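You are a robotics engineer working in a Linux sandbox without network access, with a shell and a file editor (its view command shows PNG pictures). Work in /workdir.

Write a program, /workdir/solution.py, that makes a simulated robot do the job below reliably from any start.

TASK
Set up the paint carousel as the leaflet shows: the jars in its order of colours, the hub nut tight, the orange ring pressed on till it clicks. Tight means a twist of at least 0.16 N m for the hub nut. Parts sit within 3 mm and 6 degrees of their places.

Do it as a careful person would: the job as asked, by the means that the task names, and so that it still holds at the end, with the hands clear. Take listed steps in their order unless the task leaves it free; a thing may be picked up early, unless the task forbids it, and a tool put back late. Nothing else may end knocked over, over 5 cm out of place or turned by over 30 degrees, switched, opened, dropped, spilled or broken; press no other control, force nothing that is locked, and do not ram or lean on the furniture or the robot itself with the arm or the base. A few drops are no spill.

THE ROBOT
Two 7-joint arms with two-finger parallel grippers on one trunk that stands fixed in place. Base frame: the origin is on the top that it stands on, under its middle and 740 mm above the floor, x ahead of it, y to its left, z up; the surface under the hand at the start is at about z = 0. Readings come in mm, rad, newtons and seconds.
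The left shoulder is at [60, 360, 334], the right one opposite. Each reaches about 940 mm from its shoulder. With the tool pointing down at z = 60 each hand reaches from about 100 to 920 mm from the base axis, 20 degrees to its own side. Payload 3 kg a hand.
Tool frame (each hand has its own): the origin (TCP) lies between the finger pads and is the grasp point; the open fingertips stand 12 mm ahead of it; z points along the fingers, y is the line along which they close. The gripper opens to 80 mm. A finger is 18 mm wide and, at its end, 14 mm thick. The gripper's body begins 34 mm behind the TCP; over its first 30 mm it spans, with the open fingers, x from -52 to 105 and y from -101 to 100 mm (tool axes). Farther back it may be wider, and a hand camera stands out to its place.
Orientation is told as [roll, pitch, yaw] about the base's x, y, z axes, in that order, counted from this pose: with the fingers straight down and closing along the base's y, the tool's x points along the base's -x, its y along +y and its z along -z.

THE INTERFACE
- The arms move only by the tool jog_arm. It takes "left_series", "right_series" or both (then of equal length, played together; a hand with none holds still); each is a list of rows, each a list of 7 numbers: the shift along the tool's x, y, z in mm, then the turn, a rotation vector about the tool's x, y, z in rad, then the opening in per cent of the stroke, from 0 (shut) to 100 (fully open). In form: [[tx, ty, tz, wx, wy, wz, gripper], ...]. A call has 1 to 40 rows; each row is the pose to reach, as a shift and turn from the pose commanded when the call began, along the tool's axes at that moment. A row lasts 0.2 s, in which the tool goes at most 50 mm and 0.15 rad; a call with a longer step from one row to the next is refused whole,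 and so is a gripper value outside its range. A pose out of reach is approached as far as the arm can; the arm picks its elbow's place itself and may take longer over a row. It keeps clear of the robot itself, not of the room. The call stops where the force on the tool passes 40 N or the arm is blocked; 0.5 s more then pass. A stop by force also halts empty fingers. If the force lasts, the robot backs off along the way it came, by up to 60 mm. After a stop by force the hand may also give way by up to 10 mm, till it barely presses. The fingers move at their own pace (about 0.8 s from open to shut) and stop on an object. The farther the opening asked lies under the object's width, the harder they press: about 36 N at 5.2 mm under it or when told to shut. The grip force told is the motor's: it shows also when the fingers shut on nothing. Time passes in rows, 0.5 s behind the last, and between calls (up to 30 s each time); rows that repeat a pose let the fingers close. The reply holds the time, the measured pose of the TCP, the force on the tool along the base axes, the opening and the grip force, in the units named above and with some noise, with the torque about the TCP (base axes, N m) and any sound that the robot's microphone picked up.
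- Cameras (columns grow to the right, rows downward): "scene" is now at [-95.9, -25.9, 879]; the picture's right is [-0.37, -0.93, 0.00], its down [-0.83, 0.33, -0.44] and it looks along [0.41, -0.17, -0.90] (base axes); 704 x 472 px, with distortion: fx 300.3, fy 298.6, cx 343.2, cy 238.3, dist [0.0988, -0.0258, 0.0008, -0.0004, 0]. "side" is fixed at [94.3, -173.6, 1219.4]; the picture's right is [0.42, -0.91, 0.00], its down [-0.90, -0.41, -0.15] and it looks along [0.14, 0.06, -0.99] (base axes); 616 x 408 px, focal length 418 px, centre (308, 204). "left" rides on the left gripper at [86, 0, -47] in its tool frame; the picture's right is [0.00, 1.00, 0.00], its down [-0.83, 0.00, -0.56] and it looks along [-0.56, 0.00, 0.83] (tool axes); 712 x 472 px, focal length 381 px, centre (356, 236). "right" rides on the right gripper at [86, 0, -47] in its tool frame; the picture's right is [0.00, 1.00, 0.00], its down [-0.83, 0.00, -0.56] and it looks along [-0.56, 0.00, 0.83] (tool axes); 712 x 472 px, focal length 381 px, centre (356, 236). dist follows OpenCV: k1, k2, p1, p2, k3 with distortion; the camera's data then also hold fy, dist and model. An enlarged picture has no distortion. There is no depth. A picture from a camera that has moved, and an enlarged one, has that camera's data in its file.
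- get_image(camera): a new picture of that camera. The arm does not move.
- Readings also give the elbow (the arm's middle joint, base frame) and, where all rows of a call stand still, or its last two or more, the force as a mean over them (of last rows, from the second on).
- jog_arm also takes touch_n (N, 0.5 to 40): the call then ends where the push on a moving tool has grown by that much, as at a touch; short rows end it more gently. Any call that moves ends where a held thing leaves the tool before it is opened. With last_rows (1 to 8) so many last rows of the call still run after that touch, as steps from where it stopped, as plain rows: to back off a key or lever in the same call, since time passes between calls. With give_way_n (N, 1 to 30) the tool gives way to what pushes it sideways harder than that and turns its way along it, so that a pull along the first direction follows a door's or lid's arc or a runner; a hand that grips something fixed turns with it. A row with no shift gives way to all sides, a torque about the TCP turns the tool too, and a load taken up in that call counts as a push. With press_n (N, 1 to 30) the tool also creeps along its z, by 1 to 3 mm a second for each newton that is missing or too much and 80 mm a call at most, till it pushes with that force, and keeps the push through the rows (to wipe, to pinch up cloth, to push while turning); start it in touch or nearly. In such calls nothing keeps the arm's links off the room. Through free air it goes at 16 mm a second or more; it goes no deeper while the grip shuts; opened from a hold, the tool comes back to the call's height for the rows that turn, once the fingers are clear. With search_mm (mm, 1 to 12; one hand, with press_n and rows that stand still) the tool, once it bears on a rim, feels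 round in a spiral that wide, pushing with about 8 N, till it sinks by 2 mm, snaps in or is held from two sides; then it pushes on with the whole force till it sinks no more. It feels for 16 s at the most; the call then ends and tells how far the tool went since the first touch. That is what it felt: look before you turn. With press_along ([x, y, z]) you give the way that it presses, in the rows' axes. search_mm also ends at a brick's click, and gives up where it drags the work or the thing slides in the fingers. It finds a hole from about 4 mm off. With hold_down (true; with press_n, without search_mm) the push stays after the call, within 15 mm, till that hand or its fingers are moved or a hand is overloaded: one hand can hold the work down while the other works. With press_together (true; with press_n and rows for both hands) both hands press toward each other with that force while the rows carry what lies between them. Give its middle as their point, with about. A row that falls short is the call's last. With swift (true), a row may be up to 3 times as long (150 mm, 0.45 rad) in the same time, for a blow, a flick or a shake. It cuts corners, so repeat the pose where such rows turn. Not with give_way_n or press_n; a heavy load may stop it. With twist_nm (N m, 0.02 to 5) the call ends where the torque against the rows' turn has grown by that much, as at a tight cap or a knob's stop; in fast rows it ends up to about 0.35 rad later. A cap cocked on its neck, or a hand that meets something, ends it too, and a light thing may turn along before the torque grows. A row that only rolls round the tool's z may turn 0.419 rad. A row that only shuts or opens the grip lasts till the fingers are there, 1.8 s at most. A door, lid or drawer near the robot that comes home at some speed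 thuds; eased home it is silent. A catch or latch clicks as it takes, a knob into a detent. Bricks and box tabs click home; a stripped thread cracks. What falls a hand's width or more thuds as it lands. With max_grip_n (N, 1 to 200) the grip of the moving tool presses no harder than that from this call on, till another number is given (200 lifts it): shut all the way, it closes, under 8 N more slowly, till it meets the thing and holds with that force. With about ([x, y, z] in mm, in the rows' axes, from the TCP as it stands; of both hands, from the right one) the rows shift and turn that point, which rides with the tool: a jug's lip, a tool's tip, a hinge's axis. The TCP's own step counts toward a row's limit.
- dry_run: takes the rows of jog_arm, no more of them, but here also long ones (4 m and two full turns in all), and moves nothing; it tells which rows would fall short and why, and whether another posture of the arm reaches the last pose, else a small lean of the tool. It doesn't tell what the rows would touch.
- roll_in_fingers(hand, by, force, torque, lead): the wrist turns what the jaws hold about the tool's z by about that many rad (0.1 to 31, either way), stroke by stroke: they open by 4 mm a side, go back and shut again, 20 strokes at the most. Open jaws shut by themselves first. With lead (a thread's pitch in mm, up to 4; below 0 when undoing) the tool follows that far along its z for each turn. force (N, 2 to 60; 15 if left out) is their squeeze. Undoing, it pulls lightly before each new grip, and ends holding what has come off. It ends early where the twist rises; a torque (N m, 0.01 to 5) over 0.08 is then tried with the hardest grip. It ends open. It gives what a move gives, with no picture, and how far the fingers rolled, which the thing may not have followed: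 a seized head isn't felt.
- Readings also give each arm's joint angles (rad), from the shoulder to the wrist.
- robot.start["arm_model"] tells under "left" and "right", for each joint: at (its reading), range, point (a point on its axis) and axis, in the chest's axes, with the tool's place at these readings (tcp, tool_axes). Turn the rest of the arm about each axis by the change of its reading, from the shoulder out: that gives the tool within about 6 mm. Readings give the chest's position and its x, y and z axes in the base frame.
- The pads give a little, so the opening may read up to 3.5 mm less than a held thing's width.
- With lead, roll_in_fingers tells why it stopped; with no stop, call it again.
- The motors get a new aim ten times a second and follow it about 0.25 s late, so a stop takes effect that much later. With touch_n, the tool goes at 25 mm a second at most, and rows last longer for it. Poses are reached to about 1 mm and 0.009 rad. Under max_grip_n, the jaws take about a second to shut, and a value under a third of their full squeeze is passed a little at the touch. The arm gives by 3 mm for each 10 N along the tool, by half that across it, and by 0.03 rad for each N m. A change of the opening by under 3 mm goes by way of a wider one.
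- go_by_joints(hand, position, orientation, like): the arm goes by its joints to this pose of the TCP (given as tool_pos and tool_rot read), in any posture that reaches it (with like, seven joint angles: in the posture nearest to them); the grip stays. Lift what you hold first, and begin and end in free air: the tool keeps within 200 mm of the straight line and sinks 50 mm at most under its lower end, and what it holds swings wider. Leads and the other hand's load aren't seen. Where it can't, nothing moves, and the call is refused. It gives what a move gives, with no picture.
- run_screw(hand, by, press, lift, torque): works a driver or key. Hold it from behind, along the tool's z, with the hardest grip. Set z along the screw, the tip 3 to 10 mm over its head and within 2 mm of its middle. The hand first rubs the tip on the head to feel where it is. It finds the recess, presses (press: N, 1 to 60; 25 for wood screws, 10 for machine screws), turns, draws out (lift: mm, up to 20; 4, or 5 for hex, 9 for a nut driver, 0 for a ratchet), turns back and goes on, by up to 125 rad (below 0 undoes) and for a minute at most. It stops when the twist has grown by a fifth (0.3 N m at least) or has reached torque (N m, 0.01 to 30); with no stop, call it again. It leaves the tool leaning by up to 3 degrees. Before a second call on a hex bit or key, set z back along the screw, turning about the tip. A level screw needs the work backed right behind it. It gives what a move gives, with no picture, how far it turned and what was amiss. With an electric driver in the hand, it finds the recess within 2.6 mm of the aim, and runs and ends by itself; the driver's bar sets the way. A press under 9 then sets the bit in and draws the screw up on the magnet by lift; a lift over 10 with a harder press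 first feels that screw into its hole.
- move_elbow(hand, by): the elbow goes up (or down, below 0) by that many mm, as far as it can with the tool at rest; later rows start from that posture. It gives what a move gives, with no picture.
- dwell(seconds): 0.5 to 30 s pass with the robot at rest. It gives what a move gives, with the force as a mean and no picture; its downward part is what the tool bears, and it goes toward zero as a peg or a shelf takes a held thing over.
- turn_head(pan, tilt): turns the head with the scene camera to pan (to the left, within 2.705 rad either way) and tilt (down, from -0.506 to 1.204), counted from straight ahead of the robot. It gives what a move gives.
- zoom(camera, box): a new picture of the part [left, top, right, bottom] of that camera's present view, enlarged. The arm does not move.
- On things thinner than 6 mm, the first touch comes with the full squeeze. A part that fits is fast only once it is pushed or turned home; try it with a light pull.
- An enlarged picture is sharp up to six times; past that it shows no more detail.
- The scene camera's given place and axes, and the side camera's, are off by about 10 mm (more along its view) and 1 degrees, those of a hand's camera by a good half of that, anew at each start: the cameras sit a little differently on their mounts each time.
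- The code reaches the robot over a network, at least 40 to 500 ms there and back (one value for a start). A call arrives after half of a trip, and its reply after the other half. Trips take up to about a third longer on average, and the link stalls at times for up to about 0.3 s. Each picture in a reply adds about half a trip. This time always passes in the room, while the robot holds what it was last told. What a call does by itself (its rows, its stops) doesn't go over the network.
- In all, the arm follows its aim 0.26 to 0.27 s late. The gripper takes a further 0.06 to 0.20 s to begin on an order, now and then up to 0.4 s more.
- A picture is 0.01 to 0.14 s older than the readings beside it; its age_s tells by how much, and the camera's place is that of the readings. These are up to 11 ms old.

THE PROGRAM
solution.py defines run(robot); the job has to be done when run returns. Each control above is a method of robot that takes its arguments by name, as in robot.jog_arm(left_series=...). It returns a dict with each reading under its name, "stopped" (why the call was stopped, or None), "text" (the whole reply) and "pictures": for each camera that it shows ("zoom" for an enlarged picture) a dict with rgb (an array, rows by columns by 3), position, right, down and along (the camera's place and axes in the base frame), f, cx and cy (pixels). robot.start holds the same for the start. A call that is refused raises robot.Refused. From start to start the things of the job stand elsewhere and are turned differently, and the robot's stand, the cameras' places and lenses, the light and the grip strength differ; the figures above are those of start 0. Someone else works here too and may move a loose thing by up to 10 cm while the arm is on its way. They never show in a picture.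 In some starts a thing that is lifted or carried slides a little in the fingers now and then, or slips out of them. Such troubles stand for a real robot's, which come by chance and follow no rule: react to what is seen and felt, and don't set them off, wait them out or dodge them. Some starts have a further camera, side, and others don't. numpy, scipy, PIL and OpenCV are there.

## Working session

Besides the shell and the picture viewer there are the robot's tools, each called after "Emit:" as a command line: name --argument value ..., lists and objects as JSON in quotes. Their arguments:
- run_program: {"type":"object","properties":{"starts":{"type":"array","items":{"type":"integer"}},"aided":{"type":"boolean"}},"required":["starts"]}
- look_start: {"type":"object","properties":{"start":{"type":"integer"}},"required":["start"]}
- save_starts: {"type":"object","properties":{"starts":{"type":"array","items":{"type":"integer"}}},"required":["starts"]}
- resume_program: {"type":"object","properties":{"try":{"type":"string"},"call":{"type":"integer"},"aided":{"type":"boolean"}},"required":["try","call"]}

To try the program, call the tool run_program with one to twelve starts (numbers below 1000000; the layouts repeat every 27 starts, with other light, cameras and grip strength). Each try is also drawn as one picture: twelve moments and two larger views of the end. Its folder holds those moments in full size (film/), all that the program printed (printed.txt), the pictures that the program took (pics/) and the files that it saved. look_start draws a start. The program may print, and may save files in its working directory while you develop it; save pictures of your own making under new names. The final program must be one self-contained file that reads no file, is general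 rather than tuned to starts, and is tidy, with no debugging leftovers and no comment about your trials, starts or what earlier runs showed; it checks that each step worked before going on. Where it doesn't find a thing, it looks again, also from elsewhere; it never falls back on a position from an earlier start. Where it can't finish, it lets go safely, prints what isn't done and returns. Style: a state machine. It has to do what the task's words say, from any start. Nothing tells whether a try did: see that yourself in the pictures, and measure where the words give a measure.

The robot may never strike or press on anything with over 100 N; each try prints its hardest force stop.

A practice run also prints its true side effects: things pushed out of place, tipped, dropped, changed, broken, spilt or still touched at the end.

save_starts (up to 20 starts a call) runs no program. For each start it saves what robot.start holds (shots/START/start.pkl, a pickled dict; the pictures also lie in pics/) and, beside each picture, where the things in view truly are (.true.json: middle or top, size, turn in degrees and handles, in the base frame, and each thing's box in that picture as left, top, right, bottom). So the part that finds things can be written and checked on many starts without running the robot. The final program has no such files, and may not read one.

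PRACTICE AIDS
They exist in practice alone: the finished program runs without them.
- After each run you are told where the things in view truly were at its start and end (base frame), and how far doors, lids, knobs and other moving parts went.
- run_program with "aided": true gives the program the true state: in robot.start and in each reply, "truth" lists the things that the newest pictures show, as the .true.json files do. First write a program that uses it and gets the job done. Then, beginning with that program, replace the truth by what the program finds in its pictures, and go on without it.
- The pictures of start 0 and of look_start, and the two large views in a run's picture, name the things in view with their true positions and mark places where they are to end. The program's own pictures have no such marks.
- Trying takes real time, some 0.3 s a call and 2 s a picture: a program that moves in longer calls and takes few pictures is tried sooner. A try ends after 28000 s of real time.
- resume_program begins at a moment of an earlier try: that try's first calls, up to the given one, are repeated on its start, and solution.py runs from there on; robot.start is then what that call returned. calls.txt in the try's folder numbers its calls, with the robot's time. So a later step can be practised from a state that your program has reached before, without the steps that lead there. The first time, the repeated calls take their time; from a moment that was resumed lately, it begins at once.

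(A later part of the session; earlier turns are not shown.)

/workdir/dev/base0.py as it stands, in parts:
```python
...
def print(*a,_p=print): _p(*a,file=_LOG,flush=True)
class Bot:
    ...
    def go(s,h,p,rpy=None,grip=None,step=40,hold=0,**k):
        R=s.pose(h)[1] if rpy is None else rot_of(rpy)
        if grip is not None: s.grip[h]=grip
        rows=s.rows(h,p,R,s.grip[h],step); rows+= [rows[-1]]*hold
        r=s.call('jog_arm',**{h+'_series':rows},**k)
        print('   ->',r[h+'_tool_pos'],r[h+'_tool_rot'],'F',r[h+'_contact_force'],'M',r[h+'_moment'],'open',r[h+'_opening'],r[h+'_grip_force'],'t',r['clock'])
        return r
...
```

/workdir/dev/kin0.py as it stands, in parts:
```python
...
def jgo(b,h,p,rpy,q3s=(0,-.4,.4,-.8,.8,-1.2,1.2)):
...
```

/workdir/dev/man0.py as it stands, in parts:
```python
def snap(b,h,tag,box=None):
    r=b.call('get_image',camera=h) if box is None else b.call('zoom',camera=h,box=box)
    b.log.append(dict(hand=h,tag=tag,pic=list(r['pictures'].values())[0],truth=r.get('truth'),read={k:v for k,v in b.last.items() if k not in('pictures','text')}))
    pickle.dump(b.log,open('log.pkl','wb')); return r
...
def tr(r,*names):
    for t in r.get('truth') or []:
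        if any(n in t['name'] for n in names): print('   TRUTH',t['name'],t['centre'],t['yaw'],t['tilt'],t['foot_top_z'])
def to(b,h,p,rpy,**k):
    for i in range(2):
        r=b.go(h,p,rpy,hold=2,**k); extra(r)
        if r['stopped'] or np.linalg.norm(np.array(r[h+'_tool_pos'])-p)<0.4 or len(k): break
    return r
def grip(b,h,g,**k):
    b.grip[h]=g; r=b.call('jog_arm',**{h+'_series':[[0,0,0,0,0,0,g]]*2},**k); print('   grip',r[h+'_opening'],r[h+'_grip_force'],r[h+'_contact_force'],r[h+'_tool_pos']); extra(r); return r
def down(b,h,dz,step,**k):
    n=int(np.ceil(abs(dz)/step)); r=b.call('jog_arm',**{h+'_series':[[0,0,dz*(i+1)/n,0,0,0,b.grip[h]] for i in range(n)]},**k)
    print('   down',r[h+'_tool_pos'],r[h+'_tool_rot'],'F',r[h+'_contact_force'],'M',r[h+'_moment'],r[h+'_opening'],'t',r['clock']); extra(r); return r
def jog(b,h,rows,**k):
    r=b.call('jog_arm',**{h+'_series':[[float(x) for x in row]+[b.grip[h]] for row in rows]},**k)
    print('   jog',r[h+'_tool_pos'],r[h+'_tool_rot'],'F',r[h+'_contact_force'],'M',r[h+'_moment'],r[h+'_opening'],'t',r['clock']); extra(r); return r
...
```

```bash
cd /workdir && tail -n 42 runs/019_start0/calls.txt | cut -c1-150; echo; tail -n 32 runs/020_start0/calls.txt | cut -c1-120; cat runs/020_start0/log.txt | cut -c1-170 | head -30
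```

```text
194 361.1 s jog_arm
195 361.3 s get_image
196 365.3 s jog_arm
197 367.6 s jog_arm
198 367.8 s get_image
199 369.7 s jog_arm
200 371.4 s jog_arm
201 371.6 s get_image
202 376.5 s go_by_joints
203 378.2 s jog_arm
204 380.1 s jog_arm
205 382.5 s jog_arm
206 384.2 s jog_arm
207 384.4 s get_image
208 390.2 s go_by_joints
209 392.2 s jog_arm
210 393.6 s jog_arm
211 393.8 s get_image
212 396.7 s jog_arm
213 399.0 s jog_arm
214 403.1 s jog_arm
215 403.3 s get_image
216 404.7 s jog_arm
217 406.2 s jog_arm
218 406.4 s get_image
219 411.9 s go_by_joints
220 413.9 s jog_arm
221 415.8 s jog_arm
222 417.5 s jog_arm
223 419.4 s jog_arm
224 419.6 s get_image
225 424.2 s jog_arm
226 424.4 s get_image
227 425.8 s jog_arm
228 426.0 s get_image
229 428.4 s jog_arm
230 430.7 s jog_arm
231 433.1 s jog_arm
232 435.4 s jog_arm
233 437.8 s jog_arm
234 440.1 s jog_arm
235 440.3 s get_image

205 378.1 s jog_arm
206 378.3 s get_image
207 380.6 s jog_arm
208 382.1 s jog_arm
209 383.4 s jog_arm
210 383.6 s get_image
211 388.0 s jog_arm
212 390.3 s jog_arm
213 407.2 s jog_arm
214 407.4 s get_image
215 409.3 s jog_arm
216 410.9 s jog_arm
217 411.1 s get_image
218 414.2 s jog_arm
219 415.7 s jog_arm
220 416.6 s jog_arm
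221 419.8 s jog_arm
222 421.7 s jog_arm
223 422.1 s get_image
224 424.9 s jog_arm
225 426.7 s jog_arm
226 428.0 s jog_arm
227 428.2 s get_image
228 430.7 s jog_arm
229 430.9 s get_image
230 433.3 s jog_arm
231 435.6 s jog_arm
232 438.0 s jog_arm
233 440.3 s jog_arm
234 442.6 s jog_arm
235 445.0 s jog_arm
236 445.2 s get_image
jog_arm {} 1.0s [] None
   -> [361.9, -165.9, 194.2] [0.003, 0.003, 0.851] F [-0.2, -0.8, -0.1] M [-0.02, -0.02, -0.04] open 63.9 0.0 t 371.5
jog_arm {} 0.6s [] None
   -> [361.8, -166.0, 194.2] [0.003, 0.001, 0.851] F [-0.1, 0.6, 0.5] M [0.0, -0.04, -0.02] open 34.4 0.1 t 372.9
   EXTRA ['left hand out of reach, approached as far as the arm can: row 1 (row 1: joint 7 at its end (1 is at the shoulder); short by 35.0 mm and 0.105 rad)']
jog_arm {} 0.6s [] None
   -> [362.9, -163.0, 191.5] [0.004, -0.002, 0.852] F [-0.8, 0.2, -0.8] M [0.01, -0.02, 0.0] open 32.1 0.0 t 374.4
   EXTRA ['left hand out of reach, approached as far as the arm can: row 1 (row 1: joint 7 at its end (1 is at the shoulder); short by 8.0 mm and 0.035 rad)']
jog_arm {'max_grip_n': 30} 0.7s [] None
   grip 0.1 0.0 [-0.5, -0.7, -0.4] [362.9, -163.0, 191.4]
   EXTRA ['left_mean force: [0.15, -0.01, -0.06]', 'right_mean force: [0.2, -0.07, -0.01]']
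jog_arm {} 0.7s [] None
   down [361.8, -162.4, 332.6] [0.003, 0.002, 0.851] F [0.8, -0.5, -0.8] M [-0.02, -0.01, 0.0] 0.1 t 378.1
get_image {'camera': 'left'} 1.2s ['left'] None
   TRUTH brush scrubber [419.0, -37.0, 24.0] 84.0 0 [0.0, 48.0]
jog_arm {} 0.9s [] None
   -> [286.2, -336.0, 191.1] [-0.007, -0.002, 1.571] F [0.2, -0.1, 0.1] M [-0.05, 0.01, -0.01] open 0.1 0.0 t 380.6
jog_arm {} 0.6s [] None
   -> [285.2, -334.2, 111.0] [0.002, -0.004, 1.571] F [-0.2, 0.2, -0.2] M [-0.01, 0.0, -0.01] open 0.1 0.0 t 382.1
   EXTRA ['left_mean force: [-0.06, -0.54, -0.64]', 'right_mean force: [0.01, -0.04, -0.14]']
jog_arm {} 0.5s [] None
   -> [284.8, -335.2, 112.0] [0.006, 0.005, 1.571] F [0.0, -0.2, -0.8] M [-0.02, 0.0, 0.02] open 0.1 0.0 t 383.4
   EXTRA ['left_mean force: [0.07, -0.49, 0.1]', 'right_mean force: [0.41, -0.09, -0.08]']
get_image {'camera': 'left'} 0.9s ['left'] None
   TRUTH brush scrubber [419.0, -37.0, 24.0] 84.0 0 [0.0, 48.0]
jog_arm {'touch_n': 4} 1.7s [] stopped in row 18 (left hand): the force on the tool changed by as much as was asked; the commanded pose now lies on the row's line, as far
   down [285.2, -335.6, 83.5] [0.006, 0.005, 1.571] F [-0.3, -0.8, 0.4] M [0.04, -0.01, 0.02] 0.1 t 388.0
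   EXTRA ["stopped in row 18 (left hand): the force on the tool changed by as much as was asked; the commanded pose now lies on the row's line, as far along as the tool g
jog_arm {'press_n': 6} 1.5s [] None
   jog [285.1, -336.1, 83.0] [0.003, 0.007, 1.571] F [0.3, -0.4, 5.3] M [0.02, 0.02, 0.0] 0.1 t 390.3
```

```bash
cd /workdir && grep -v EXTRA runs/019_start0/log.txt | cut -c1-150 | tail -n 95 | head -70
```

```text
  refused [ 0.71  0.89  0.8   1.35 -0.65  1.17 -3.14] it found no way there; nothing moved
go_by_joints {'hand': 'left', 'position': [285.0, -335.0, 190.0], 'orientation': [0.0, 0.0, 1.5707963267948966], 'like': [0.5304706401964835, 1.138549
  like [ 0.53  1.14  1.2   1.32 -1.05  1.35 -3.  ] got [0.545, 1.107, 1.155, 1.323, -1.002, 1.328, -3.014] err [-0.1 -0.1 -0.4] dt 7.0
jog_arm {} 1.3s [] None
   -> [284.9, -335.6, 84.0] [0.0, 0.0, 1.574] F [0.3, 0.5, 0.5] M [0.01, 0.0, -0.01] open 52.4 17.7 t 359.8
jog_arm {} 0.8s [] None
   -> [285.1, -334.7, 83.9] [0.0, 0.0, 1.564] F [0.4, 0.6, 0.5] M [0.01, 0.0, -0.03] open 52.4 17.2 t 361.1
get_image {'camera': 'left'} 1.0s ['left'] None
   TRUTH rinse cup [285.0, -334.0, 65.0] -20.0 0 [36.0, 93.0]
jog_arm {'touch_n': 4} 2.4s [] stopped in row 15 (left hand): the force on the tool changed by as much as was asked; the commanded pose now lies on th
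   down [285.1, -334.9, 56.6] [0.0, 0.0, 1.566] F [-1.0, -0.1, 0.1] M [-0.09, 0.01, 0.03] 52.4 t 365.3
jog_arm {'press_n': 6} 1.5s [] None
   jog [285.4, -334.9, 52.2] [0.0, 0.002, 1.564] F [0.0, -0.2, 5.3] M [0.05, -0.02, 0.01] 52.4 t 367.6
get_image {'camera': 'left'} 1.0s ['left'] None
   TRUTH rinse cup [285.0, -334.0, 33.0] -20.0 0 [5.0, 61.0]
jog_arm {} 1.0s [] None
   grip 63.8 0.0 [1.0, -0.2, -1.9] [285.4, -335.0, 52.2]
jog_arm {} 0.7s [] None
   down [285.2, -334.7, 187.5] [0.0, 0.0, 1.564] F [0.0, 0.3, -1.1] M [0.02, -0.04, 0.01] 63.8 t 371.4
get_image {'camera': 'left'} 1.0s ['left'] None
   TRUTH rinse cup [285.0, -334.0, 33.0] -20.0 0 [5.0, 61.0]
go_by_joints {'hand': 'left', 'position': [419.4, -37.0, 190.0], 'orientation': [0.0, 0.0, -1.0], 'like': [0.835115375790924, 0.16435560807250227, 0.0
  like [ 0.84  0.16  0.    2.26  0.    0.72 -0.16] got [0.757, 0.166, 0.077, 2.26, -0.017, 0.717, -0.155] err [ 0.2  0.1 -0.1] dt 5.1
jog_arm {} 0.7s [] None
   -> [420.0, -37.5, 94.8] [0.003, 0.0, -1.0] F [-0.2, -0.3, 0.3] M [-0.02, 0.0, 0.02] open 33.7 0.0 t 378.2
jog_arm {} 0.7s [] None
   -> [418.8, -37.2, 50.3] [0.003, 0.001, -1.0] F [-0.1, 0.4, -0.8] M [0.0, 0.02, 0.0] open 31.8 0.0 t 380.1
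jog_arm {'max_grip_n': 15} 1.1s [] None
   grip 11.2 16.6 [0.1, -0.4, -0.6] [418.9, -37.2, 50.3]
jog_arm {} 1.4s [] None
   down [419.2, -36.4, 190.7] [0.003, 0.0, -0.998] F [-0.5, -0.9, 1.0] M [0.03, 0.01, -0.03] 11.2 t 384.2
get_image {'camera': 'left'} 1.0s ['left'] None
   TRUTH brush scrubber [419.0, -37.0, 164.0] 84.0 0 [140.0, 188.0]
  refused [ 1.26  0.71  0.    1.38  0.    1.04 -3.45] it found no way there; nothing moved
  refused [ 1.55  0.76 -0.4   1.38  0.31  1.07 -3.61] it found no way there; nothing moved
  refused [ 0.96  0.76  0.4   1.38 -0.31  1.07 -3.3 ] it found no way there; nothing moved
  refused [ 0.71  0.89  0.8   1.35 -0.65  1.17 -3.14] it found no way there; nothing moved
go_by_joints {'hand': 'left', 'position': [285.0, -335.0, 190.0], 'orientation': [0.0, 0.0, 1.5707963267948966], 'like': [0.5304706401964835, 1.138549
  like [ 0.53  1.14  1.2   1.32 -1.05  1.35 -3.  ] got [0.543, 1.103, 1.155, 1.326, -1.002, 1.328, -3.012] err [0.  0.3 0.2] dt 6.0
jog_arm {} 1.3s [] None
   -> [285.0, -335.6, 113.5] [-0.002, 0.0, 1.573] F [0.5, -0.3, -0.2] M [0.03, -0.02, 0.0] open 11.5 12.8 t 392.2
jog_arm {} 0.8s [] None
   -> [285.2, -334.7, 113.6] [0.004, -0.002, 1.567] F [-0.7, 0.0, 0.7] M [0.01, -0.02, 0.04] open 11.5 12.6 t 393.6
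get_image {'camera': 'left'} 1.0s ['left'] None
   TRUTH brush scrubber [285.0, -352.0, 97.0] -148.0 67 [63.0, 132.0]
jog_arm {'touch_n': 4} 1.8s [] stopped in row 10 (left hand): the force on the tool changed by as much as was asked; the commanded pose now lies on th
   down [284.7, -335.9, 100.0] [0.004, 0.003, 1.567] F [0.9, 0.9, 0.2] M [0.01, -0.01, -0.02] 11.5 t 396.7
jog_arm {'press_n': 6} 1.6s [] None
   jog [285.2, -335.5, 96.3] [0.002, 0.01, 1.567] F [-0.5, -0.7, 4.9] M [-0.15, 0.02, -0.01] 11.5 t 399.0
jog_arm {'press_n': 6, 'search_mm': 5} 2.8s [] stopped in row 5 (left hand): it sank and bears again, or is held from two sides; the commanded pose is
   jog [286.0, -335.7, 83.2] [0.002, 0.01, 1.566] F [1.1, -0.1, 0.7] M [-0.02, -0.02, -0.04] 11.0 t 403.1
get_image {'camera': 'left'} 1.2s ['left'] None
   TRUTH brush scrubber [286.0, -355.0, 76.0] 174.0 94 [48.0, 105.0]
jog_arm {} 1.0s [] None
   grip 15.0 0.1 [0.9, 0.1, 0.2] [285.7, -335.8, 83.1]
jog_arm {} 0.8s [] None
   down [285.7, -334.6, 190.3] [0.002, 0.012, 1.566] F [-0.1, -0.4, 0.5] M [0.0, -0.01, 0.03] 15.0 t 406.2
get_image {'camera': 'left'} 1.0s ['left'] None
   TRUTH brush scrubber [287.0, -355.0, 49.0] 115.0 173 [22.0, 76.0]
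go_by_joints {'hand': 'left', 'position': [471.3, 226.2, 190.0], 'orientation': [0.0, 0.0, 0.0], 'like': [0.3147196550935841, -0.10168273072215352, 0.
  like [ 0.31 -0.1   0.    2.61  0.    0.64  0.31] got [0.284, -0.101, 0.031, 2.606, 0.007, 0.639, 0.309] err [-0.3 -0.3 -0.1] dt 5.7
jog_arm {} 0.8s [] None
   -> [471.0, 227.1, 60.4] [-0.002, -0.004, 0.005] F [0.1, -0.6, -1.0] M [0.0, -0.01, 0.01] open 79.6 0.0 t 413.9
jog_arm {} 0.8s [] None
   -> [471.5, 226.0, 14.3] [-0.001, -0.002, -0.004] F [-0.6, -0.3, 0.6] M [0.0, 0.0, -0.05] open 79.6 0.0 t 415.8
jog_arm {'max_grip_n': 30} 1.1s [] None
   grip 59.4 27.8 [-0.1, 0.7, -0.5] [471.5, 226.0, 14.3]
jog_arm {} 2.1s [] None
   down [471.8, 225.9, 190.6] [0.0, 0.005, -0.004] F [-0.4, 0.3, -0.6] M [0.03, 0.0, -0.01] 59.4 t 419.4
get_image {'camera': 'left'} 1.1s ['left'] None
```

```bash
cd /workdir && cat > dev/e9.py <<'E'
def run(robot):
    b=Bot(robot); h='left'; b.grip['right']=0; b.grip['left']=80
    print('clock',robot.start['clock'],robot.start['left_tool_pos'])
    def pick(xy,z,yaw,op,force,name):
        b.go(h,[*xy,190],[0,0,yaw],hold=1); to(b,h,[*xy,z+45],[0,0,yaw],grip=op); to(b,h,[*xy,z],[0,0,yaw],step=12)
        grip(b,h,0,max_grip_n=force); down(b,h,z-190,30); tr(snap(b,h,name+' held'),name)
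    pick((419.4,-37),42,0.3,40,30,'scrub')
    xy=(285,-334.5); yaw=np.pi/2
    b.go(h,[*xy,190],[0,0,yaw],hold=1); to(b,h,[*xy,112],[0,0,yaw]); tr(snap(b,h,'scrub over'),'scrub')
    down(b,h,54,2,touch_n=3); tr(snap(b,h,'scrub in'),'scrub')
    grip(b,h,18); tr(snap(b,h,'scrub rel'),'scrub'); down(b,h,-130,20); tr(snap(b,h,'scrub done'),'scrub')
    pick((471.3,226.2),15,0.3,100,30,'ring')
    b.go(h,[*xy,190],[0,0,yaw]); to(b,h,[*xy,95],[0,0,yaw]); snap(b,h,'ring over')
    down(b,h,30,2,touch_n=4); snap(b,h,'ring touch')
    for f in (5,10,15,20,25,30): jog(b,h,[[0]*6]*8,press_n=f)
    snap(b,h,'ring pressed')
E
cat dev/base0.py dev/kin0.py dev/man0.py dev/e9.py > solution.py; sed -n '195,203p' runs/019_start0/calls.txt
```

```text
195 361.3 s get_image
196 365.3 s jog_arm
197 367.6 s jog_arm
198 367.8 s get_image
199 369.7 s jog_arm
200 371.4 s jog_arm
201 371.6 s get_image
202 376.5 s go_by_joints
203 378.2 s jog_arm
```

Emit:
resume_program --try "019_start0" --call 201 --aided true

```text
start 0: the program ran to its end; ended at 427 s after 35 calls; force stops 0; side effects: carousel cup is still touched; picture: runs/021_start0/film.png
truly, at the start (base frame, mm): thrust bearing middle [94.0, -160.0, 6.0], turned 36.0 degrees; turntable middle [321.0, -549.0, 16.0], turned 112.0 degrees; red paint jar middle [86.0, 46.0, 21.0], turned 6.0 degrees; orange paint jar middle [241.0, 78.0, 21.0], turned -119.0 degrees; yellow paint jar middle [392.0, 331.0, 21.0], turned 142.0 degrees; green paint jar middle [301.0, 149.0, 21.0], turned 138.0 degrees; teal paint jar middle [438.0, 85.0, 21.0], turned 11.0 degrees; blue paint jar middle [361.0, 38.0, 21.0], turned -153.0 degrees; purple paint jar middle [325.0, -32.0, 21.0], turned -44.0 degrees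; pink paint jar middle [482.0, -85.0, 21.0], turned -102.0 degrees; brown paint jar middle [170.0, 20.0, 21.0], turned 125.0 degrees; black paint jar middle [202.0, 152.0, 21.0], turned 160.0 degrees; grey paint jar middle [387.0, 245.0, 21.0], turned 169.0 degrees; white paint jar middle [216.0, -163.0, 21.0], turned 16.0 degrees; rinse cup middle [512.0, 5.0, 28.0], turned -110.0 degrees; brush scrubber middle [419.0, -37.0, 24.0], turned 84.0 degrees
truly, at the end (base frame, mm): turntable middle [319.0, -160.0, 73.0], turned -98.0 degrees; red paint jar middle [86.0, 46.0, 21.0], turned 6.0 degrees; orange paint jar middle [237.0, -192.0, 83.0], turned 174.0 degrees; yellow paint jar middle [392.0, 331.0, 21.0], turned 142.0 degrees; teal paint jar middle [438.0, 85.0, 21.0], turned 11.0 degrees; blue paint jar middle [265.0, -229.0, 82.0], turned 168.0 degrees; purple paint jar middle [325.0, -32.0, 21.0], turned -44.0 degrees; pink paint jar middle [482.0, -85.0, 21.0], turned -102.0 degrees; brown paint jar middle [170.0, 20.0, 21.0], turned 125.0 degrees; black paint jar middle [202.0, 152.0, 21.0], turned 160.0 degrees; grey paint jar middle [387.0, 245.0, 21.0], turned 169.0 degrees; white paint jar middle [216.0, -163.0, 21.0], turned 16.0 degrees; rinse cup middle [285.0, -329.0, 39.0], turned 1.0 degrees; brush scrubber middle [419.0, -37.0, 24.0], turned 84.0 degrees; blotting block middle [360.0, -334.0, 18.0], turned 90.0 degrees; hub nut middle [320.0, -160.0, 98.0], turned 132.0 degrees
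```

```bash
cd /workdir && cut -c1-200 runs/021_start0/log.txt | grep -v "mean force" | head -80; ls runs/021_start0/pics
```

```text
clock 369.2 [284.8, -334.6, 201.1]
jog_arm {} 1.0s [] None
   -> [361.6, -165.8, 194.2] [0.002, 0.003, 0.846] F [-0.1, 1.0, -1.0] M [0.02, -0.03, -0.04] open 63.9 0.0 t 371.8
jog_arm {} 0.6s [] None
   -> [361.5, -165.9, 194.0] [0.004, 0.002, 0.848] F [-0.3, 0.5, -0.5] M [-0.01, -0.02, -0.02] open 38.9 0.0 t 373.3
   EXTRA ['left hand out of reach, approached as far as the arm can: row 1 (row 1: joint 7 at its end (1 is at the shoulder); short by 35.0 mm and 0.105 rad)']
jog_arm {} 0.6s [] None
   -> [361.4, -165.9, 194.0] [0.004, 0.002, 0.848] F [0.3, -0.3, 0.8] M [-0.01, 0.01, 0.03] open 31.8 0.1 t 374.8
   EXTRA ['left hand out of reach, approached as far as the arm can: row 1 (row 1: joint 7 at its end (1 is at the shoulder); short by 12.0 mm and 0.035 rad)']
jog_arm {'max_grip_n': 30} 0.7s [] None
   grip 0.2 0.0 [-0.2, 0.0, -1.0] [361.4, -165.9, 193.9]
jog_arm {} 0.7s [] None
   down [361.1, -165.3, 341.5] [0.003, 0.005, 0.848] F [-0.2, 0.5, -1.4] M [0.01, 0.0, 0.0] 0.2 t 378.4
get_image {'camera': 'left'} 1.0s ['left'] None
   TRUTH brush scrubber [419.0, -37.0, 24.0] 84.0 0 [0.0, 48.0]
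jog_arm {} 0.9s [] None
   -> [286.7, -335.3, 190.4] [-0.007, 0.002, 1.574] F [0.1, -0.4, 0.0] M [0.02, -0.01, 0.03] open 0.2 0.1 t 380.9
jog_arm {} 0.6s [] None
   -> [285.6, -333.2, 111.5] [0.002, 0.0, 1.574] F [0.2, -0.1, -0.3] M [-0.01, 0.0, -0.01] open 0.2 0.1 t 382.4
jog_arm {} 0.5s [] None
   -> [284.4, -335.0, 112.5] [0.002, 0.0, 1.565] F [-0.2, -0.3, -0.6] M [-0.01, 0.0, 0.01] open 0.2 0.1 t 383.7
get_image {'camera': 'left'} 0.9s ['left'] None
   TRUTH brush scrubber [419.0, -37.0, 24.0] 84.0 0 [0.0, 48.0]
jog_arm {'touch_n': 3} 1.6s [] stopped in row 16 (left hand): the force on the tool changed by as much as was asked; the commanded pose now lies on the row's line, as far along as the tool got
   down [284.6, -334.6, 84.0] [0.002, 0.0, 1.565] F [0.2, 0.2, -0.3] M [0.02, 0.04, -0.05] 0.2 t 387.9
   EXTRA ["stopped in row 16 (left hand): the force on the tool changed by as much as was asked; the commanded pose now lies on the row's line, as far along as the tool got"]
get_image {'camera': 'left'} 1.1s ['left'] None
   TRUTH brush scrubber [419.0, -37.0, 24.0] 84.0 0 [0.0, 48.0]
jog_arm {} 0.7s [] None
   grip 14.1 0.1 [-0.1, -0.9, 0.1] [284.6, -334.6, 83.9]
get_image {'camera': 'left'} 0.8s ['left'] None
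   TRUTH brush scrubber [419.0, -37.0, 24.0] 84.0 0 [0.0, 48.0]
jog_arm {} 0.8s [] None
   down [284.8, -335.2, 214.1] [0.002, 0.0, 1.565] F [0.7, 0.2, -0.7] M [0.0, -0.03, 0.04] 14.1 t 392.0
get_image {'camera': 'left'} 0.9s ['left'] None
   TRUTH brush scrubber [419.0, -37.0, 24.0] 84.0 0 [0.0, 48.0]
jog_arm {} 1.3s [] None
   -> [382.8, -36.2, 202.3] [0.0, -0.002, 0.897] F [-0.1, 0.9, -0.2] M [-0.03, 0.0, 0.02] open 14.1 0.1 t 395.4
jog_arm {} 0.7s [] None
   -> [382.3, -33.0, 200.5] [0.002, -0.009, 0.897] F [0.6, 1.9, -0.4] M [-0.01, 0.02, 0.02] open 79.7 0.1 t 396.8
   EXTRA ['left hand out of reach, approached as far as the arm can: row 1 (row 1: joint 2, 7 at its end (1 is at the shoulder); short by 36.0 mm and 0.07 rad)']
jog_arm {} 0.5s [] None
   -> [382.3, -30.7, 199.5] [0.002, -0.009, 0.897] F [-0.1, 0.3, 0.5] M [0.03, -0.01, -0.04] open 79.7 0.0 t 397.8
   EXTRA ['left hand out of reach, approached as far as the arm can: row 1 (row 1: joint 2, 7 at its end (1 is at the shoulder); short by 9.0 mm and 0.017 rad)']
jog_arm {'max_grip_n': 30} 1.0s [] None
   grip 0.7 0.0 [0.3, 0.1, -0.5] [382.1, -30.8, 199.5]
jog_arm {} 0.8s [] None
   down [380.5, -32.2, 373.7] [0.002, -0.007, 0.897] F [-0.6, -0.2, 0.4] M [0.02, -0.02, 0.01] 0.7 t 402.8
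get_image {'camera': 'left'} 1.0s ['left'] None
   TRUTH splash ring [471.0, 226.0, 7.0] -56.0 0 [0.0, 14.0]
jog_arm {} 1.2s [] None
   -> [286.7, -335.6, 189.0] [-0.001, -0.004, 1.573] F [0.7, 0.0, -0.4] M [0.02, -0.02, 0.0] open 0.7 0.1 t 406.2
jog_arm {} 0.8s [] None
   -> [285.6, -334.2, 96.3] [0.0, 0.004, 1.573] F [0.1, -0.3, 0.2] M [-0.01, 0.04, 0.02] open 0.7 0.0 t 408.0
jog_arm {} 0.5s [] None
   -> [285.7, -334.2, 94.8] [0.0, 0.002, 1.573] F [-0.2, 0.3, -0.2] M [0.0, 0.0, -0.02] open 0.7 0.1 t 409.4
get_image {'camera': 'left'} 1.0s ['left'] None
jog_arm {'touch_n': 4} 1.0s [] stopped in row 8 (left hand): the force on the tool changed by as much as was asked; the commanded pose now lies on the row's line, as far along as the tool got
   down [285.1, -335.1, 83.9] [0.0, 0.002, 1.573] F [-0.1, 0.1, 0.3] M [-0.02, 0.02, 0.0] 0.7 t 412.0
   EXTRA ["stopped in row 8 (left hand): the force on the tool changed by as much as was asked; the commanded pose now lies on the row's line, as far along as the tool got"]
get_image {'camera': 'left'} 0.9s ['left'] None
jog_arm {'press_n': 5} 1.4s [] None
   jog [285.3, -335.4, 83.6] [0.0, 0.004, 1.573] F [0.2, 0.6, 4.8] M [0.02, -0.03, 0.0] 0.7 t 414.7
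jog_arm {'press_n': 10} 1.3s [] None
   jog [285.3, -335.5, 83.0] [0.0, 0.004, 1.573] F [-1.3, 1.3, 10.7] M [0.1, 0.02, -0.01] 0.8 t 417.0
jog_arm {'press_n': 15} 1.3s [] None
   jog [285.1, -336.0, 82.5] [-0.002, 0.005, 1.573] F [-0.3, 1.2, 15.0] M [0.15, 0.03, 0.0] 0.8 t 419.4
jog_arm {'press_n': 20} 1.4s [] None
   jog [285.2, -336.0, 82.5] [-0.002, 0.007, 1.572] F [-1.5, -0.9, 19.4] M [0.21, 0.02, 0.02] 0.8 t 421.7
jog_arm {'press_n': 25} 1.4s [] None
   jog [285.3, -335.9, 82.5] [-0.002, 0.005, 1.573] F [-0.9, 1.9, 24.8] M [0.21, 0.05, 0.01] 0.8 t 424.2
jog_arm {'press_n': 30} 1.4s [] None
   jog [285.6, -336.9, 82.0] [-0.002, 0.007, 1.573] F [-0.8, 3.0, 29.6] M [0.32, 0.05, 0.0] 0.8 t 426.5
get_image {'camera': 'left'} 1.0s ['left'] None
250_left.json
250_left.png
256_left.json
256_left.png
260_left.json
260_left.png
263_left.json
263_left.png
265_left.json
265_left.png
267_left.json
267_left.png
273_left.json
273_left.png
278_left.json
278_left.png
280_left.json
280_left.png
287_left.json
287_left.png
```

```bash
cd /workdir && cat > dev/e9.py <<'E'
def run(robot):
    b=Bot(robot); h='left'
    jgo(b,'right',[300,-780,410],[0,0,-1.05])
    def pick(xy,z,yaw,op,force,name):
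        b.go(h,[*xy,190],[0,0,yaw],hold=1); to(b,h,[*xy,z+55],[0,0,yaw],grip=op); to(b,h,[*xy,z],[0,0,yaw],step=12)
        grip(b,h,0,max_grip_n=force); down(b,h,z-190,30); tr(snap(b,h,name+' held'),name)
    xy=(285,-334.7); yaw=-1.25
    pick((511.8,5.5),46,-0.5,100,18,'cup')
    b.go(h,[*xy,190],[0,0,yaw],hold=1); to(b,h,[*xy,84],[0,0,yaw]); tr(snap(b,h,'over'),'cup')
    r=down(b,h,36,2,touch_n=4); jog(b,h,[[0]*6]*8,press_n=8); tr(snap(b,h,'in'),'cup')
    grip(b,h,85); down(b,h,-130,20); tr(snap(b,h,'done'),'cup')
    pick((419.4,-37),42,-0.6,40,30,'scrub')
    b.go(h,[*xy,190],[0,0,yaw],hold=1); to(b,h,[*xy,112],[0,0,yaw]); tr(snap(b,h,'scrub over'),'scrub')
    down(b,h,54,2,touch_n=3); tr(snap(b,h,'scrub in'),'scrub')
    grip(b,h,18); tr(snap(b,h,'scrub rel'),'scrub'); down(b,h,-130,20); tr(snap(b,h,'scrub done'),'scrub')
    pick((471.3,226.2),15,-0.3,100,30,'ring')
    b.go(h,[*xy,190],[0,0,yaw]); to(b,h,[*xy,95],[0,0,yaw]); snap(b,h,'ring over')
    down(b,h,30,2,touch_n=4); tr(snap(b,h,'ring touch'),'ring')
    for f in (5,10,15,20,25,30): jog(b,h,[[0]*6]*8,press_n=f)
    tr(snap(b,h,'ring pressed'),'ring')
    grip(b,h,100); down(b,h,-60,20); tr(snap(b,h,'ring done'),'ring')
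E
cat dev/base0.py dev/kin0.py dev/man0.py dev/e9.py > solution.py
```

```text
(no output)
```

Emit:
run_program --starts '[0]' --aided true

```text
start 0: the program ran to its end; ended at 101 s after 55 calls; force stops 1, the hardest at 44 N; side effects: none; picture: runs/022_start0/film.png
truly, at the start (base frame, mm): thrust bearing middle [94.0, -160.0, 6.0], turned 36.0 degrees; turntable middle [321.0, -549.0, 16.0], turned 112.0 degrees; red paint jar middle [86.0, 46.0, 21.0], turned 6.0 degrees; orange paint jar middle [241.0, 78.0, 21.0], turned -119.0 degrees; yellow paint jar middle [392.0, 331.0, 21.0], turned 142.0 degrees; green paint jar middle [301.0, 149.0, 21.0], turned 138.0 degrees; teal paint jar middle [438.0, 85.0, 21.0], turned 11.0 degrees; blue paint jar middle [361.0, 38.0, 21.0], turned -153.0 degrees; purple paint jar middle [325.0, -32.0, 21.0], turned -44.0 degrees; pink paint jar middle [482.0, -85.0, 21.0], turned -102.0 degrees; brown paint jar middle [170.0, 20.0, 21.0], turned 125.0 degrees; black paint jar middle [202.0, 152.0, 21.0], turned 160.0 degrees; grey paint jar middle [387.0, 245.0, 21.0], turned 169.0 degrees; white paint jar middle [216.0, -163.0, 21.0], turned 16.0 degrees; rinse cup middle [512.0, 5.0, 28.0], turned -110.0 degrees; brush scrubber middle [419.0, -37.0, 24.0], turned 84.0 degrees
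truly, at the end (base frame, mm): thrust bearing middle [94.0, -160.0, 6.0], turned 36.0 degrees; turntable middle [321.0, -549.0, 16.0], turned 112.0 degrees; red paint jar middle [86.0, 46.0, 21.0], turned 6.0 degrees; orange paint jar middle [241.0, 78.0, 21.0], turned -119.0 degrees; yellow paint jar middle [392.0, 331.0, 21.0], turned 142.0 degrees; green paint jar middle [301.0, 149.0, 21.0], turned 138.0 degrees; teal paint jar middle [438.0, 85.0, 21.0], turned 11.0 degrees; blue paint jar middle [361.0, 38.0, 21.0], turned -153.0 degrees; purple paint jar middle [325.0, -32.0, 21.0], turned -44.0 degrees; pink paint jar middle [482.0, -85.0, 21.0], turned -102.0 degrees; brown paint jar middle [170.0, 20.0, 21.0], turned 125.0 degrees; black paint jar middle [202.0, 152.0, 21.0], turned 160.0 degrees; grey paint jar middle [387.0, 245.0, 21.0], turned 169.0 degrees; white paint jar middle [216.0, -163.0, 21.0], turned 16.0 degrees; rinse cup middle [472.0, 226.0, 42.0], turned -104.0 degrees; brush scrubber middle [285.0, -338.0, 29.0], turned 42.0 degrees
```

```bash
cd /workdir && cut -c1-170 runs/022_start0/log.txt | grep -v "mean force" | grep -v "^get_image\|^jog_arm {} " | head -80; ls runs/022_start0/pics | grep png | tr '\n' ' '
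```

```text
go_by_joints {'hand': 'right', 'position': [300.0, -780.0, 410.0], 'orientation': [0.0, 0.0, -1.05], 'like': [-1.0515386770072586, -0.2382923736077535, 0.0, 2.13174361684
  like [-1.05 -0.24  0.    2.13 -0.    1.25 -0.  ] got [-1.012, -0.237, -0.037, 2.129, -0.009, 1.25, 0.005] err [-0.1 -0.4 -0.1] dt 2.9
   -> [511.3, 5.7, 189.9] [0.003, 0.005, -0.503] F [0.8, -0.9, 0.5] M [0.03, 0.02, 0.02] open 79.8 0.1 t 5.3
   -> [512.0, 6.1, 100.9] [-0.005, -0.003, -0.499] F [0.6, 0.5, 0.1] M [0.01, -0.02, -0.01] open 79.8 0.1 t 7.0
   -> [512.3, 5.6, 46.6] [0.003, -0.003, -0.499] F [-0.7, 0.7, -0.6] M [-0.02, -0.03, -0.02] open 79.8 0.1 t 9.2
jog_arm {'max_grip_n': 18} 1.5s [] None
   grip 52.2 17.7 [-0.6, -0.4, 0.0] [512.3, 5.6, 46.5]
   down [512.6, 4.7, 191.0] [0.003, -0.002, -0.499] F [0.4, -0.5, -0.3] M [0.0, -0.01, -0.02] 52.2 t 13.4
   TRUTH rinse cup [513.0, 5.0, 173.0] -110.0 0 [145.0, 201.0]
   -> [284.9, -335.3, 189.7] [-0.002, -0.001, -1.246] F [-0.1, 0.3, 0.5] M [-0.01, -0.01, -0.01] open 52.4 17.6 t 18.5
   -> [285.2, -334.6, 82.8] [0.004, 0.002, -1.25] F [-0.4, 0.0, -0.4] M [-0.02, 0.01, 0.01] open 52.4 17.1 t 20.6
   -> [285.2, -334.4, 84.8] [0.004, 0.002, -1.25] F [-0.2, -0.3, -0.9] M [-0.01, 0.0, 0.01] open 52.4 17.1 t 21.9
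   TRUTH rinse cup [285.0, -334.0, 67.0] -153.0 0 [38.0, 95.0]
jog_arm {'touch_n': 4} 2.7s [] stopped in row 18 (left hand): the force on the tool changed by as much as was asked; the commanded pose now lies on the row's line, as far
   down [284.9, -334.8, 51.4] [-0.003, -0.005, -1.25] F [0.1, 0.9, -0.9] M [0.0, 0.01, 0.0] 52.4 t 26.7
   EXTRA ["stopped in row 18 (left hand): the force on the tool changed by as much as was asked; the commanded pose now lies on the row's line, as far along as the tool g
jog_arm {'press_n': 8} 1.8s [] None
   jog [285.0, -335.7, 51.1] [0.0, -0.007, -1.248] F [-0.8, 1.1, 7.1] M [0.04, -0.05, -0.03] 52.4 t 29.1
   TRUTH rinse cup [285.0, -335.0, 33.0] -153.0 0 [5.0, 61.0]
   grip 68.3 0.0 [0.2, -0.2, -0.8] [285.1, -335.7, 51.3]
   down [285.1, -334.2, 177.1] [-0.002, -0.005, -1.248] F [0.2, -0.6, -0.1] M [0.01, 0.03, 0.01] 68.3 t 33.3
   TRUTH rinse cup [285.0, -335.0, 33.0] -153.0 0 [5.0, 61.0]
   -> [420.9, -38.4, 190.8] [0.0, 0.0, -0.607] F [-0.8, 0.6, -0.5] M [-0.02, 0.02, 0.01] open 68.3 0.0 t 36.3
   -> [419.0, -37.2, 96.4] [0.005, 0.004, -0.599] F [0.0, -0.3, -0.2] M [0.03, 0.01, -0.04] open 33.3 0.1 t 38.1
   -> [418.8, -36.4, 42.1] [-0.001, -0.002, -0.599] F [-0.9, 0.3, -0.6] M [-0.01, -0.01, -0.02] open 32.2 0.0 t 40.2
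jog_arm {'max_grip_n': 30} 1.1s [] None
   grip 11.1 28.2 [-0.8, -0.1, -0.6] [418.8, -36.4, 42.1]
   down [419.4, -35.5, 190.3] [-0.001, -0.002, -0.599] F [0.2, -0.2, -0.3] M [-0.01, -0.01, 0.04] 11.2 t 43.9
   TRUTH brush scrubber [420.0, -36.0, 172.0] 85.0 0 [148.0, 197.0]
   -> [284.8, -334.8, 189.5] [-0.003, 0.0, -1.251] F [-0.1, 0.1, -0.3] M [0.01, 0.01, 0.0] open 11.2 28.4 t 46.9
   -> [285.5, -335.6, 112.0] [-0.004, 0.0, -1.249] F [0.2, -0.2, -0.6] M [-0.01, -0.02, 0.02] open 11.2 28.7 t 48.4
   -> [284.8, -334.0, 112.0] [-0.004, 0.0, -1.249] F [-0.1, 0.5, -0.5] M [-0.01, 0.01, -0.02] open 11.2 29.2 t 49.8
   TRUTH brush scrubber [285.0, -335.0, 94.0] 47.0 0 [70.0, 118.0]
jog_arm {'touch_n': 3} 3.9s [] None
   down [284.8, -334.0, 58.6] [0.003, -0.005, -1.251] F [0.1, -0.3, 0.3] M [-0.01, -0.06, 0.0] 11.2 t 56.2
   TRUTH brush scrubber [285.0, -335.0, 41.0] 47.0 0 [17.0, 65.0]
   grip 14.0 0.1 [-0.3, 0.1, 0.1] [284.9, -334.1, 58.9]
   TRUTH brush scrubber [285.0, -334.0, 33.0] 43.0 1 [9.0, 58.0]
   down [284.6, -333.1, 188.5] [0.003, -0.005, -1.249] F [-0.2, 0.6, -0.2] M [0.02, -0.01, -0.03] 14.0 t 60.1
   TRUTH brush scrubber [285.0, -333.0, 163.0] 43.0 2 [138.0, 188.0]
   -> [471.9, 224.9, 192.7] [0.003, -0.002, -0.3] F [0.2, -0.4, -0.8] M [-0.02, 0.03, 0.01] open 14.0 0.0 t 64.5
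   -> [471.7, 226.5, 70.5] [0.005, 0.005, -0.3] F [-1.2, 0.2, 0.5] M [-0.03, 0.01, 0.0] open 18.5 0.1 t 66.5
   -> [472.4, 226.3, 67.7] [0.007, 0.014, -0.302] F [0.1, 0.5, 3.0] M [0.08, 0.01, -0.01] open 17.2 0.1 t 67.8
   EXTRA ['stops so far: 1, the hardest at 44 N', 'stopped in row 3 (left hand): the force on the tool passed its limit at 44 N (the readings are from after the stop); th
jog_arm {'max_grip_n': 30} 1.2s [] None
   grip 10.8 28.8 [0.3, 0.0, 0.5] [472.4, 226.3, 67.4]
   down [473.9, 225.1, 241.8] [0.0, 0.011, -0.3] F [0.0, 0.0, 0.8] M [0.03, -0.02, 0.01] 10.8 t 71.2
   EXTRA ['stops so far: 1, the hardest at 44 N']
   TRUTH thrust bearing [94.0, -160.0, 6.0] 36.0 0 [0.0, 12.0]
   -> [284.0, -334.6, 187.1] [0.004, 0.003, -1.248] F [-0.3, -1.1, -0.9] M [0.01, 0.02, -0.02] open 10.8 28.9 t 75.3
   -> [285.1, -335.0, 95.8] [-0.003, -0.002, -1.252] F [0.9, 0.1, 0.0] M [0.0, 0.0, 0.04] open 10.8 28.7 t 77.4
   -> [285.4, -333.7, 94.8] [-0.003, 0.0, -1.252] F [0.8, 0.4, 0.4] M [0.01, -0.01, -0.01] open 10.8 28.9 t 78.7
jog_arm {'touch_n': 4} 2.0s [] None
   down [285.1, -334.4, 65.0] [-0.003, 0.0, -1.252] F [-0.8, -0.8, -0.6] M [0.0, -0.03, 0.01] 10.8 t 82.8
   EXTRA ['stops so far: 1, the hardest at 44 N']
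   TRUTH thrust bearing [94.0, -160.0, 6.0] 36.0 0 [0.0, 12.0]
jog_arm {'press_n': 5} 1.5s [] None
   jog [285.5, -334.7, 53.9] [-0.003, 0.0, -1.25] F [0.2, 1.1, 5.5] M [0.1, 0.0, -0.02] 10.8 t 85.5
jog_arm {'press_n': 10} 1.5s [] None
   jog [285.2, -335.5, 54.1] [0.002, -0.002, -1.25] F [0.6, 1.0, 10.0] M [0.01, 0.0, 0.03] 10.8 t 87.8
jog_arm {'press_n': 15} 1.4s [] None
   jog [285.1, -336.0, 54.1] [0.003, -0.002, -1.25] F [0.4, 3.0, 14.0] M [0.06, -0.03, 0.04] 10.8 t 90.1
jog_arm {'press_n': 20} 1.7s [] None
   jog [285.4, -336.4, 53.8] [0.002, -0.005, -1.25] F [-0.9, 2.4, 19.7] M [0.04, -0.02, 0.01] 10.8 t 92.5
jog_arm {'press_n': 25} 1.4s [] None
   jog [285.2, -337.4, 53.6] [0.002, -0.007, -1.249] F [-1.0, 4.1, 24.5] M [0.04, -0.04, 0.01] 10.8 t 94.8
jog_arm {'press_n': 30} 1.5s [] None
   jog [285.2, -337.8, 53.4] [0.002, -0.01, -1.25] F [0.7, 2.6, 28.7] M [0.05, -0.01, 0.01] 10.8 t 97.2
   TRUTH thrust bearing [94.0, -160.0, 6.0] 36.0 0 [0.0, 12.0]
   grip 79.6 0.1 [-0.8, 0.1, 0.0] [285.0, -337.9, 53.1]
   down [284.1, -333.5, 96.7] [0.0, 0.002, -1.249] F [-0.7, -1.1, -0.3] M [0.05, -0.02, -0.02] 79.6 t 101.0
   EXTRA ['stops so far: 1, the hardest at 44 N']
   TRUTH thrust bearing [94.0, -160.0, 6.0] 36.0 0 [0.0, 12.0]
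000_left.png 000_right.png 000_scene.png 000_side.png 009_left.png 014_left.png 018_left.png 022_left.png 029_left.png 034_left.png 037_left.png 039_left.png 041_left.png 049_left.png 054_left.png 057_left.png 066_left.png 069_left.png 
```

```bash
cd /workdir && sed -i 's/pick((419.4,-37),42/pick((419.4,-37),47/; s/down(b,h,54,2,touch_n=3)/down(b,h,38,2,touch_n=3)/; s/grip(b,h,18)/grip(b,h,35)/' dev/e9.py && cat dev/base0.py dev/kin0.py dev/man0.py dev/e9.py > solution.py
```

```text
(no output)
```

Emit:
run_program --starts '[0]' --aided true

```text
start 0: the program ran to its end; ended at 102 s after 55 calls; force stops 0; side effects: none; picture: runs/023_start0/film.png
truly, at the start (base frame, mm): thrust bearing middle [94.0, -160.0, 6.0], turned 36.0 degrees; turntable middle [321.0, -549.0, 16.0], turned 112.0 degrees; red paint jar middle [86.0, 46.0, 21.0], turned 6.0 degrees; orange paint jar middle [241.0, 78.0, 21.0], turned -119.0 degrees; yellow paint jar middle [392.0, 331.0, 21.0], turned 142.0 degrees; green paint jar middle [301.0, 149.0, 21.0], turned 138.0 degrees; teal paint jar middle [438.0, 85.0, 21.0], turned 11.0 degrees; blue paint jar middle [361.0, 38.0, 21.0], turned -153.0 degrees; purple paint jar middle [325.0, -32.0, 21.0], turned -44.0 degrees; pink paint jar middle [482.0, -85.0, 21.0], turned -102.0 degrees; brown paint jar middle [170.0, 20.0, 21.0], turned 125.0 degrees; black paint jar middle [202.0, 152.0, 21.0], turned 160.0 degrees; grey paint jar middle [387.0, 245.0, 21.0], turned 169.0 degrees; white paint jar middle [216.0, -163.0, 21.0], turned 16.0 degrees; rinse cup middle [512.0, 5.0, 28.0], turned -110.0 degrees; brush scrubber middle [419.0, -37.0, 24.0], turned 84.0 degrees
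truly, at the end (base frame, mm): thrust bearing middle [94.0, -160.0, 6.0], turned 36.0 degrees; turntable middle [321.0, -549.0, 16.0], turned 112.0 degrees; red paint jar middle [86.0, 46.0, 21.0], turned 6.0 degrees; orange paint jar middle [241.0, 78.0, 21.0], turned -119.0 degrees; yellow paint jar middle [392.0, 331.0, 21.0], turned 142.0 degrees; green paint jar middle [301.0, 149.0, 21.0], turned 138.0 degrees; teal paint jar middle [438.0, 85.0, 21.0], turned 11.0 degrees; blue paint jar middle [361.0, 38.0, 21.0], turned -153.0 degrees; purple paint jar middle [325.0, -32.0, 21.0], turned -44.0 degrees; pink paint jar middle [482.0, -85.0, 21.0], turned -102.0 degrees; brown paint jar middle [170.0, 20.0, 21.0], turned 125.0 degrees; black paint jar middle [202.0, 152.0, 21.0], turned 160.0 degrees; grey paint jar middle [387.0, 245.0, 21.0], turned 169.0 degrees; white paint jar middle [216.0, -163.0, 21.0], turned 16.0 degrees; rinse cup middle [285.0, -335.0, 33.0], turned -155.0 degrees; brush scrubber middle [286.0, -335.0, 33.0], turned 45.0 degrees
```

```bash
cd /workdir && cut -c1-170 runs/023_start0/log.txt | grep -v "mean force" | grep -v "^get_image\|^jog_arm {} " | tail -n 42; ls runs/023_start0/pics | grep png | tr '\n' ' '
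```

```text
   down [419.0, -36.0, 190.4] [0.003, 0.0, -0.598] F [0.1, 0.2, -0.7] M [0.0, 0.01, 0.0] 10.7 t 44.8
   TRUTH brush scrubber [420.0, -37.0, 167.0] 84.0 0 [143.0, 192.0]
   -> [284.4, -335.5, 189.4] [0.0, -0.005, -1.248] F [0.1, -0.2, 0.4] M [-0.01, 0.0, 0.0] open 11.2 28.7 t 48.0
   -> [284.8, -334.5, 111.6] [0.0, 0.001, -1.253] F [-1.0, 0.3, -0.4] M [-0.01, -0.02, 0.04] open 11.2 28.8 t 49.5
   -> [285.8, -334.7, 112.7] [0.0, 0.002, -1.255] F [-0.8, 0.8, -0.2] M [0.02, -0.02, 0.02] open 11.2 28.5 t 50.8
   TRUTH brush scrubber [286.0, -335.0, 90.0] 47.0 0 [66.0, 114.0]
jog_arm {'touch_n': 3} 2.7s [] None
   down [285.7, -333.9, 74.4] [0.0, 0.002, -1.255] F [-0.1, -0.2, -0.7] M [0.0, -0.02, -0.02] 11.2 t 55.7
   TRUTH brush scrubber [286.0, -334.0, 52.0] 47.0 0 [28.0, 76.0]
   grip 28.2 0.0 [1.1, 0.1, 0.2] [285.7, -333.9, 74.5]
   TRUTH brush scrubber [286.0, -334.0, 33.0] 47.0 0 [9.0, 57.0]
   down [285.7, -333.1, 205.2] [0.0, 0.0, -1.253] F [-0.5, 0.7, -0.6] M [-0.02, 0.01, -0.01] 28.2 t 59.8
   TRUTH brush scrubber [286.0, -334.0, 33.0] 47.0 0 [9.0, 57.0]
   -> [469.5, 225.0, 190.3] [0.005, 0.0, -0.295] F [-0.5, -0.3, 0.5] M [0.05, 0.01, 0.02] open 28.2 0.0 t 64.2
   -> [471.2, 227.1, 70.9] [-0.003, -0.002, -0.304] F [-0.4, -0.5, 0.7] M [0.01, 0.02, 0.03] open 80.0 0.1 t 66.2
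   -> [471.0, 225.4, 13.6] [-0.002, 0.0, -0.302] F [0.1, -1.1, 0.6] M [0.02, -0.05, -0.01] open 80.0 0.1 t 68.3
jog_arm {'max_grip_n': 30} 1.0s [] None
   grip 58.8 28.0 [-0.3, -0.2, -0.6] [471.0, 225.5, 13.5]
   down [471.7, 226.0, 189.6] [-0.002, 0.005, -0.295] F [0.0, -0.4, -1.0] M [-0.03, 0.01, 0.01] 58.8 t 72.2
   TRUTH thrust bearing [94.0, -160.0, 6.0] 36.0 0 [0.0, 12.0]
   -> [282.6, -335.3, 187.9] [0.002, -0.003, -1.252] F [0.3, 0.1, 0.3] M [0.01, -0.03, -0.05] open 58.8 28.7 t 76.4
   -> [285.4, -333.3, 95.0] [0.002, 0.004, -1.251] F [0.0, -0.4, -1.4] M [-0.02, -0.01, 0.01] open 58.8 28.6 t 78.1
   -> [285.2, -334.9, 95.4] [-0.004, -0.003, -1.251] F [0.2, 0.7, -0.9] M [0.04, -0.02, -0.02] open 58.8 29.0 t 79.4
jog_arm {'touch_n': 4} 2.4s [] None
   down [285.4, -335.5, 65.9] [-0.004, -0.001, -1.251] F [-0.1, 0.3, 0.1] M [-0.01, -0.01, -0.01] 58.8 t 83.5
   TRUTH thrust bearing [94.0, -160.0, 6.0] 36.0 0 [0.0, 12.0]
jog_arm {'press_n': 5} 1.9s [] None
   jog [285.6, -335.9, 65.7] [-0.004, -0.003, -1.251] F [0.5, 0.7, 6.1] M [0.0, -0.02, -0.03] 58.8 t 86.2
jog_arm {'press_n': 10} 1.7s [] None
   jog [285.7, -335.9, 65.6] [-0.005, -0.005, -1.251] F [-0.1, 0.3, 9.4] M [0.04, 0.03, -0.02] 58.8 t 88.5
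jog_arm {'press_n': 15} 1.9s [] None
   jog [285.6, -335.8, 64.4] [-0.004, -0.007, -1.251] F [-1.3, 2.6, 13.6] M [0.02, 0.03, -0.01] 59.0 t 90.8
jog_arm {'press_n': 20} 2.1s [] None
   jog [285.6, -336.1, 64.1] [0.0, -0.007, -1.25] F [0.2, 5.9, 19.2] M [0.01, -0.08, -0.02] 59.0 t 93.2
jog_arm {'press_n': 25} 2.1s [] None
   jog [285.6, -336.6, 61.2] [-0.003, -0.009, -1.25] F [-2.1, 7.4, 25.2] M [0.08, -0.04, 0.0] 58.4 t 95.5
jog_arm {'press_n': 30} 2.0s [] None
   jog [285.6, -336.7, 61.1] [-0.003, -0.011, -1.25] F [-2.7, 8.7, 29.3] M [0.08, 0.02, 0.0] 58.4 t 97.9
   TRUTH thrust bearing [94.0, -160.0, 6.0] 36.0 0 [0.0, 12.0]
   grip 80.1 0.0 [-0.6, -0.7, 0.0] [285.7, -336.3, 61.4]
   down [284.9, -334.7, 105.8] [-0.003, 0.002, -1.25] F [0.2, 0.0, 0.5] M [0.01, -0.03, -0.03] 80.1 t 101.8
   TRUTH thrust bearing [94.0, -160.0, 6.0] 36.0 0 [0.0, 12.0]
000_left.png 000_right.png 000_scene.png 000_side.png 009_left.png 014_left.png 018_left.png 022_left.png 029_left.png 034_left.png 037_left.png 039_left.png 041_left.png 049_left.png 054_left.png 057_left.png 066_left.png 069_left.png 
```

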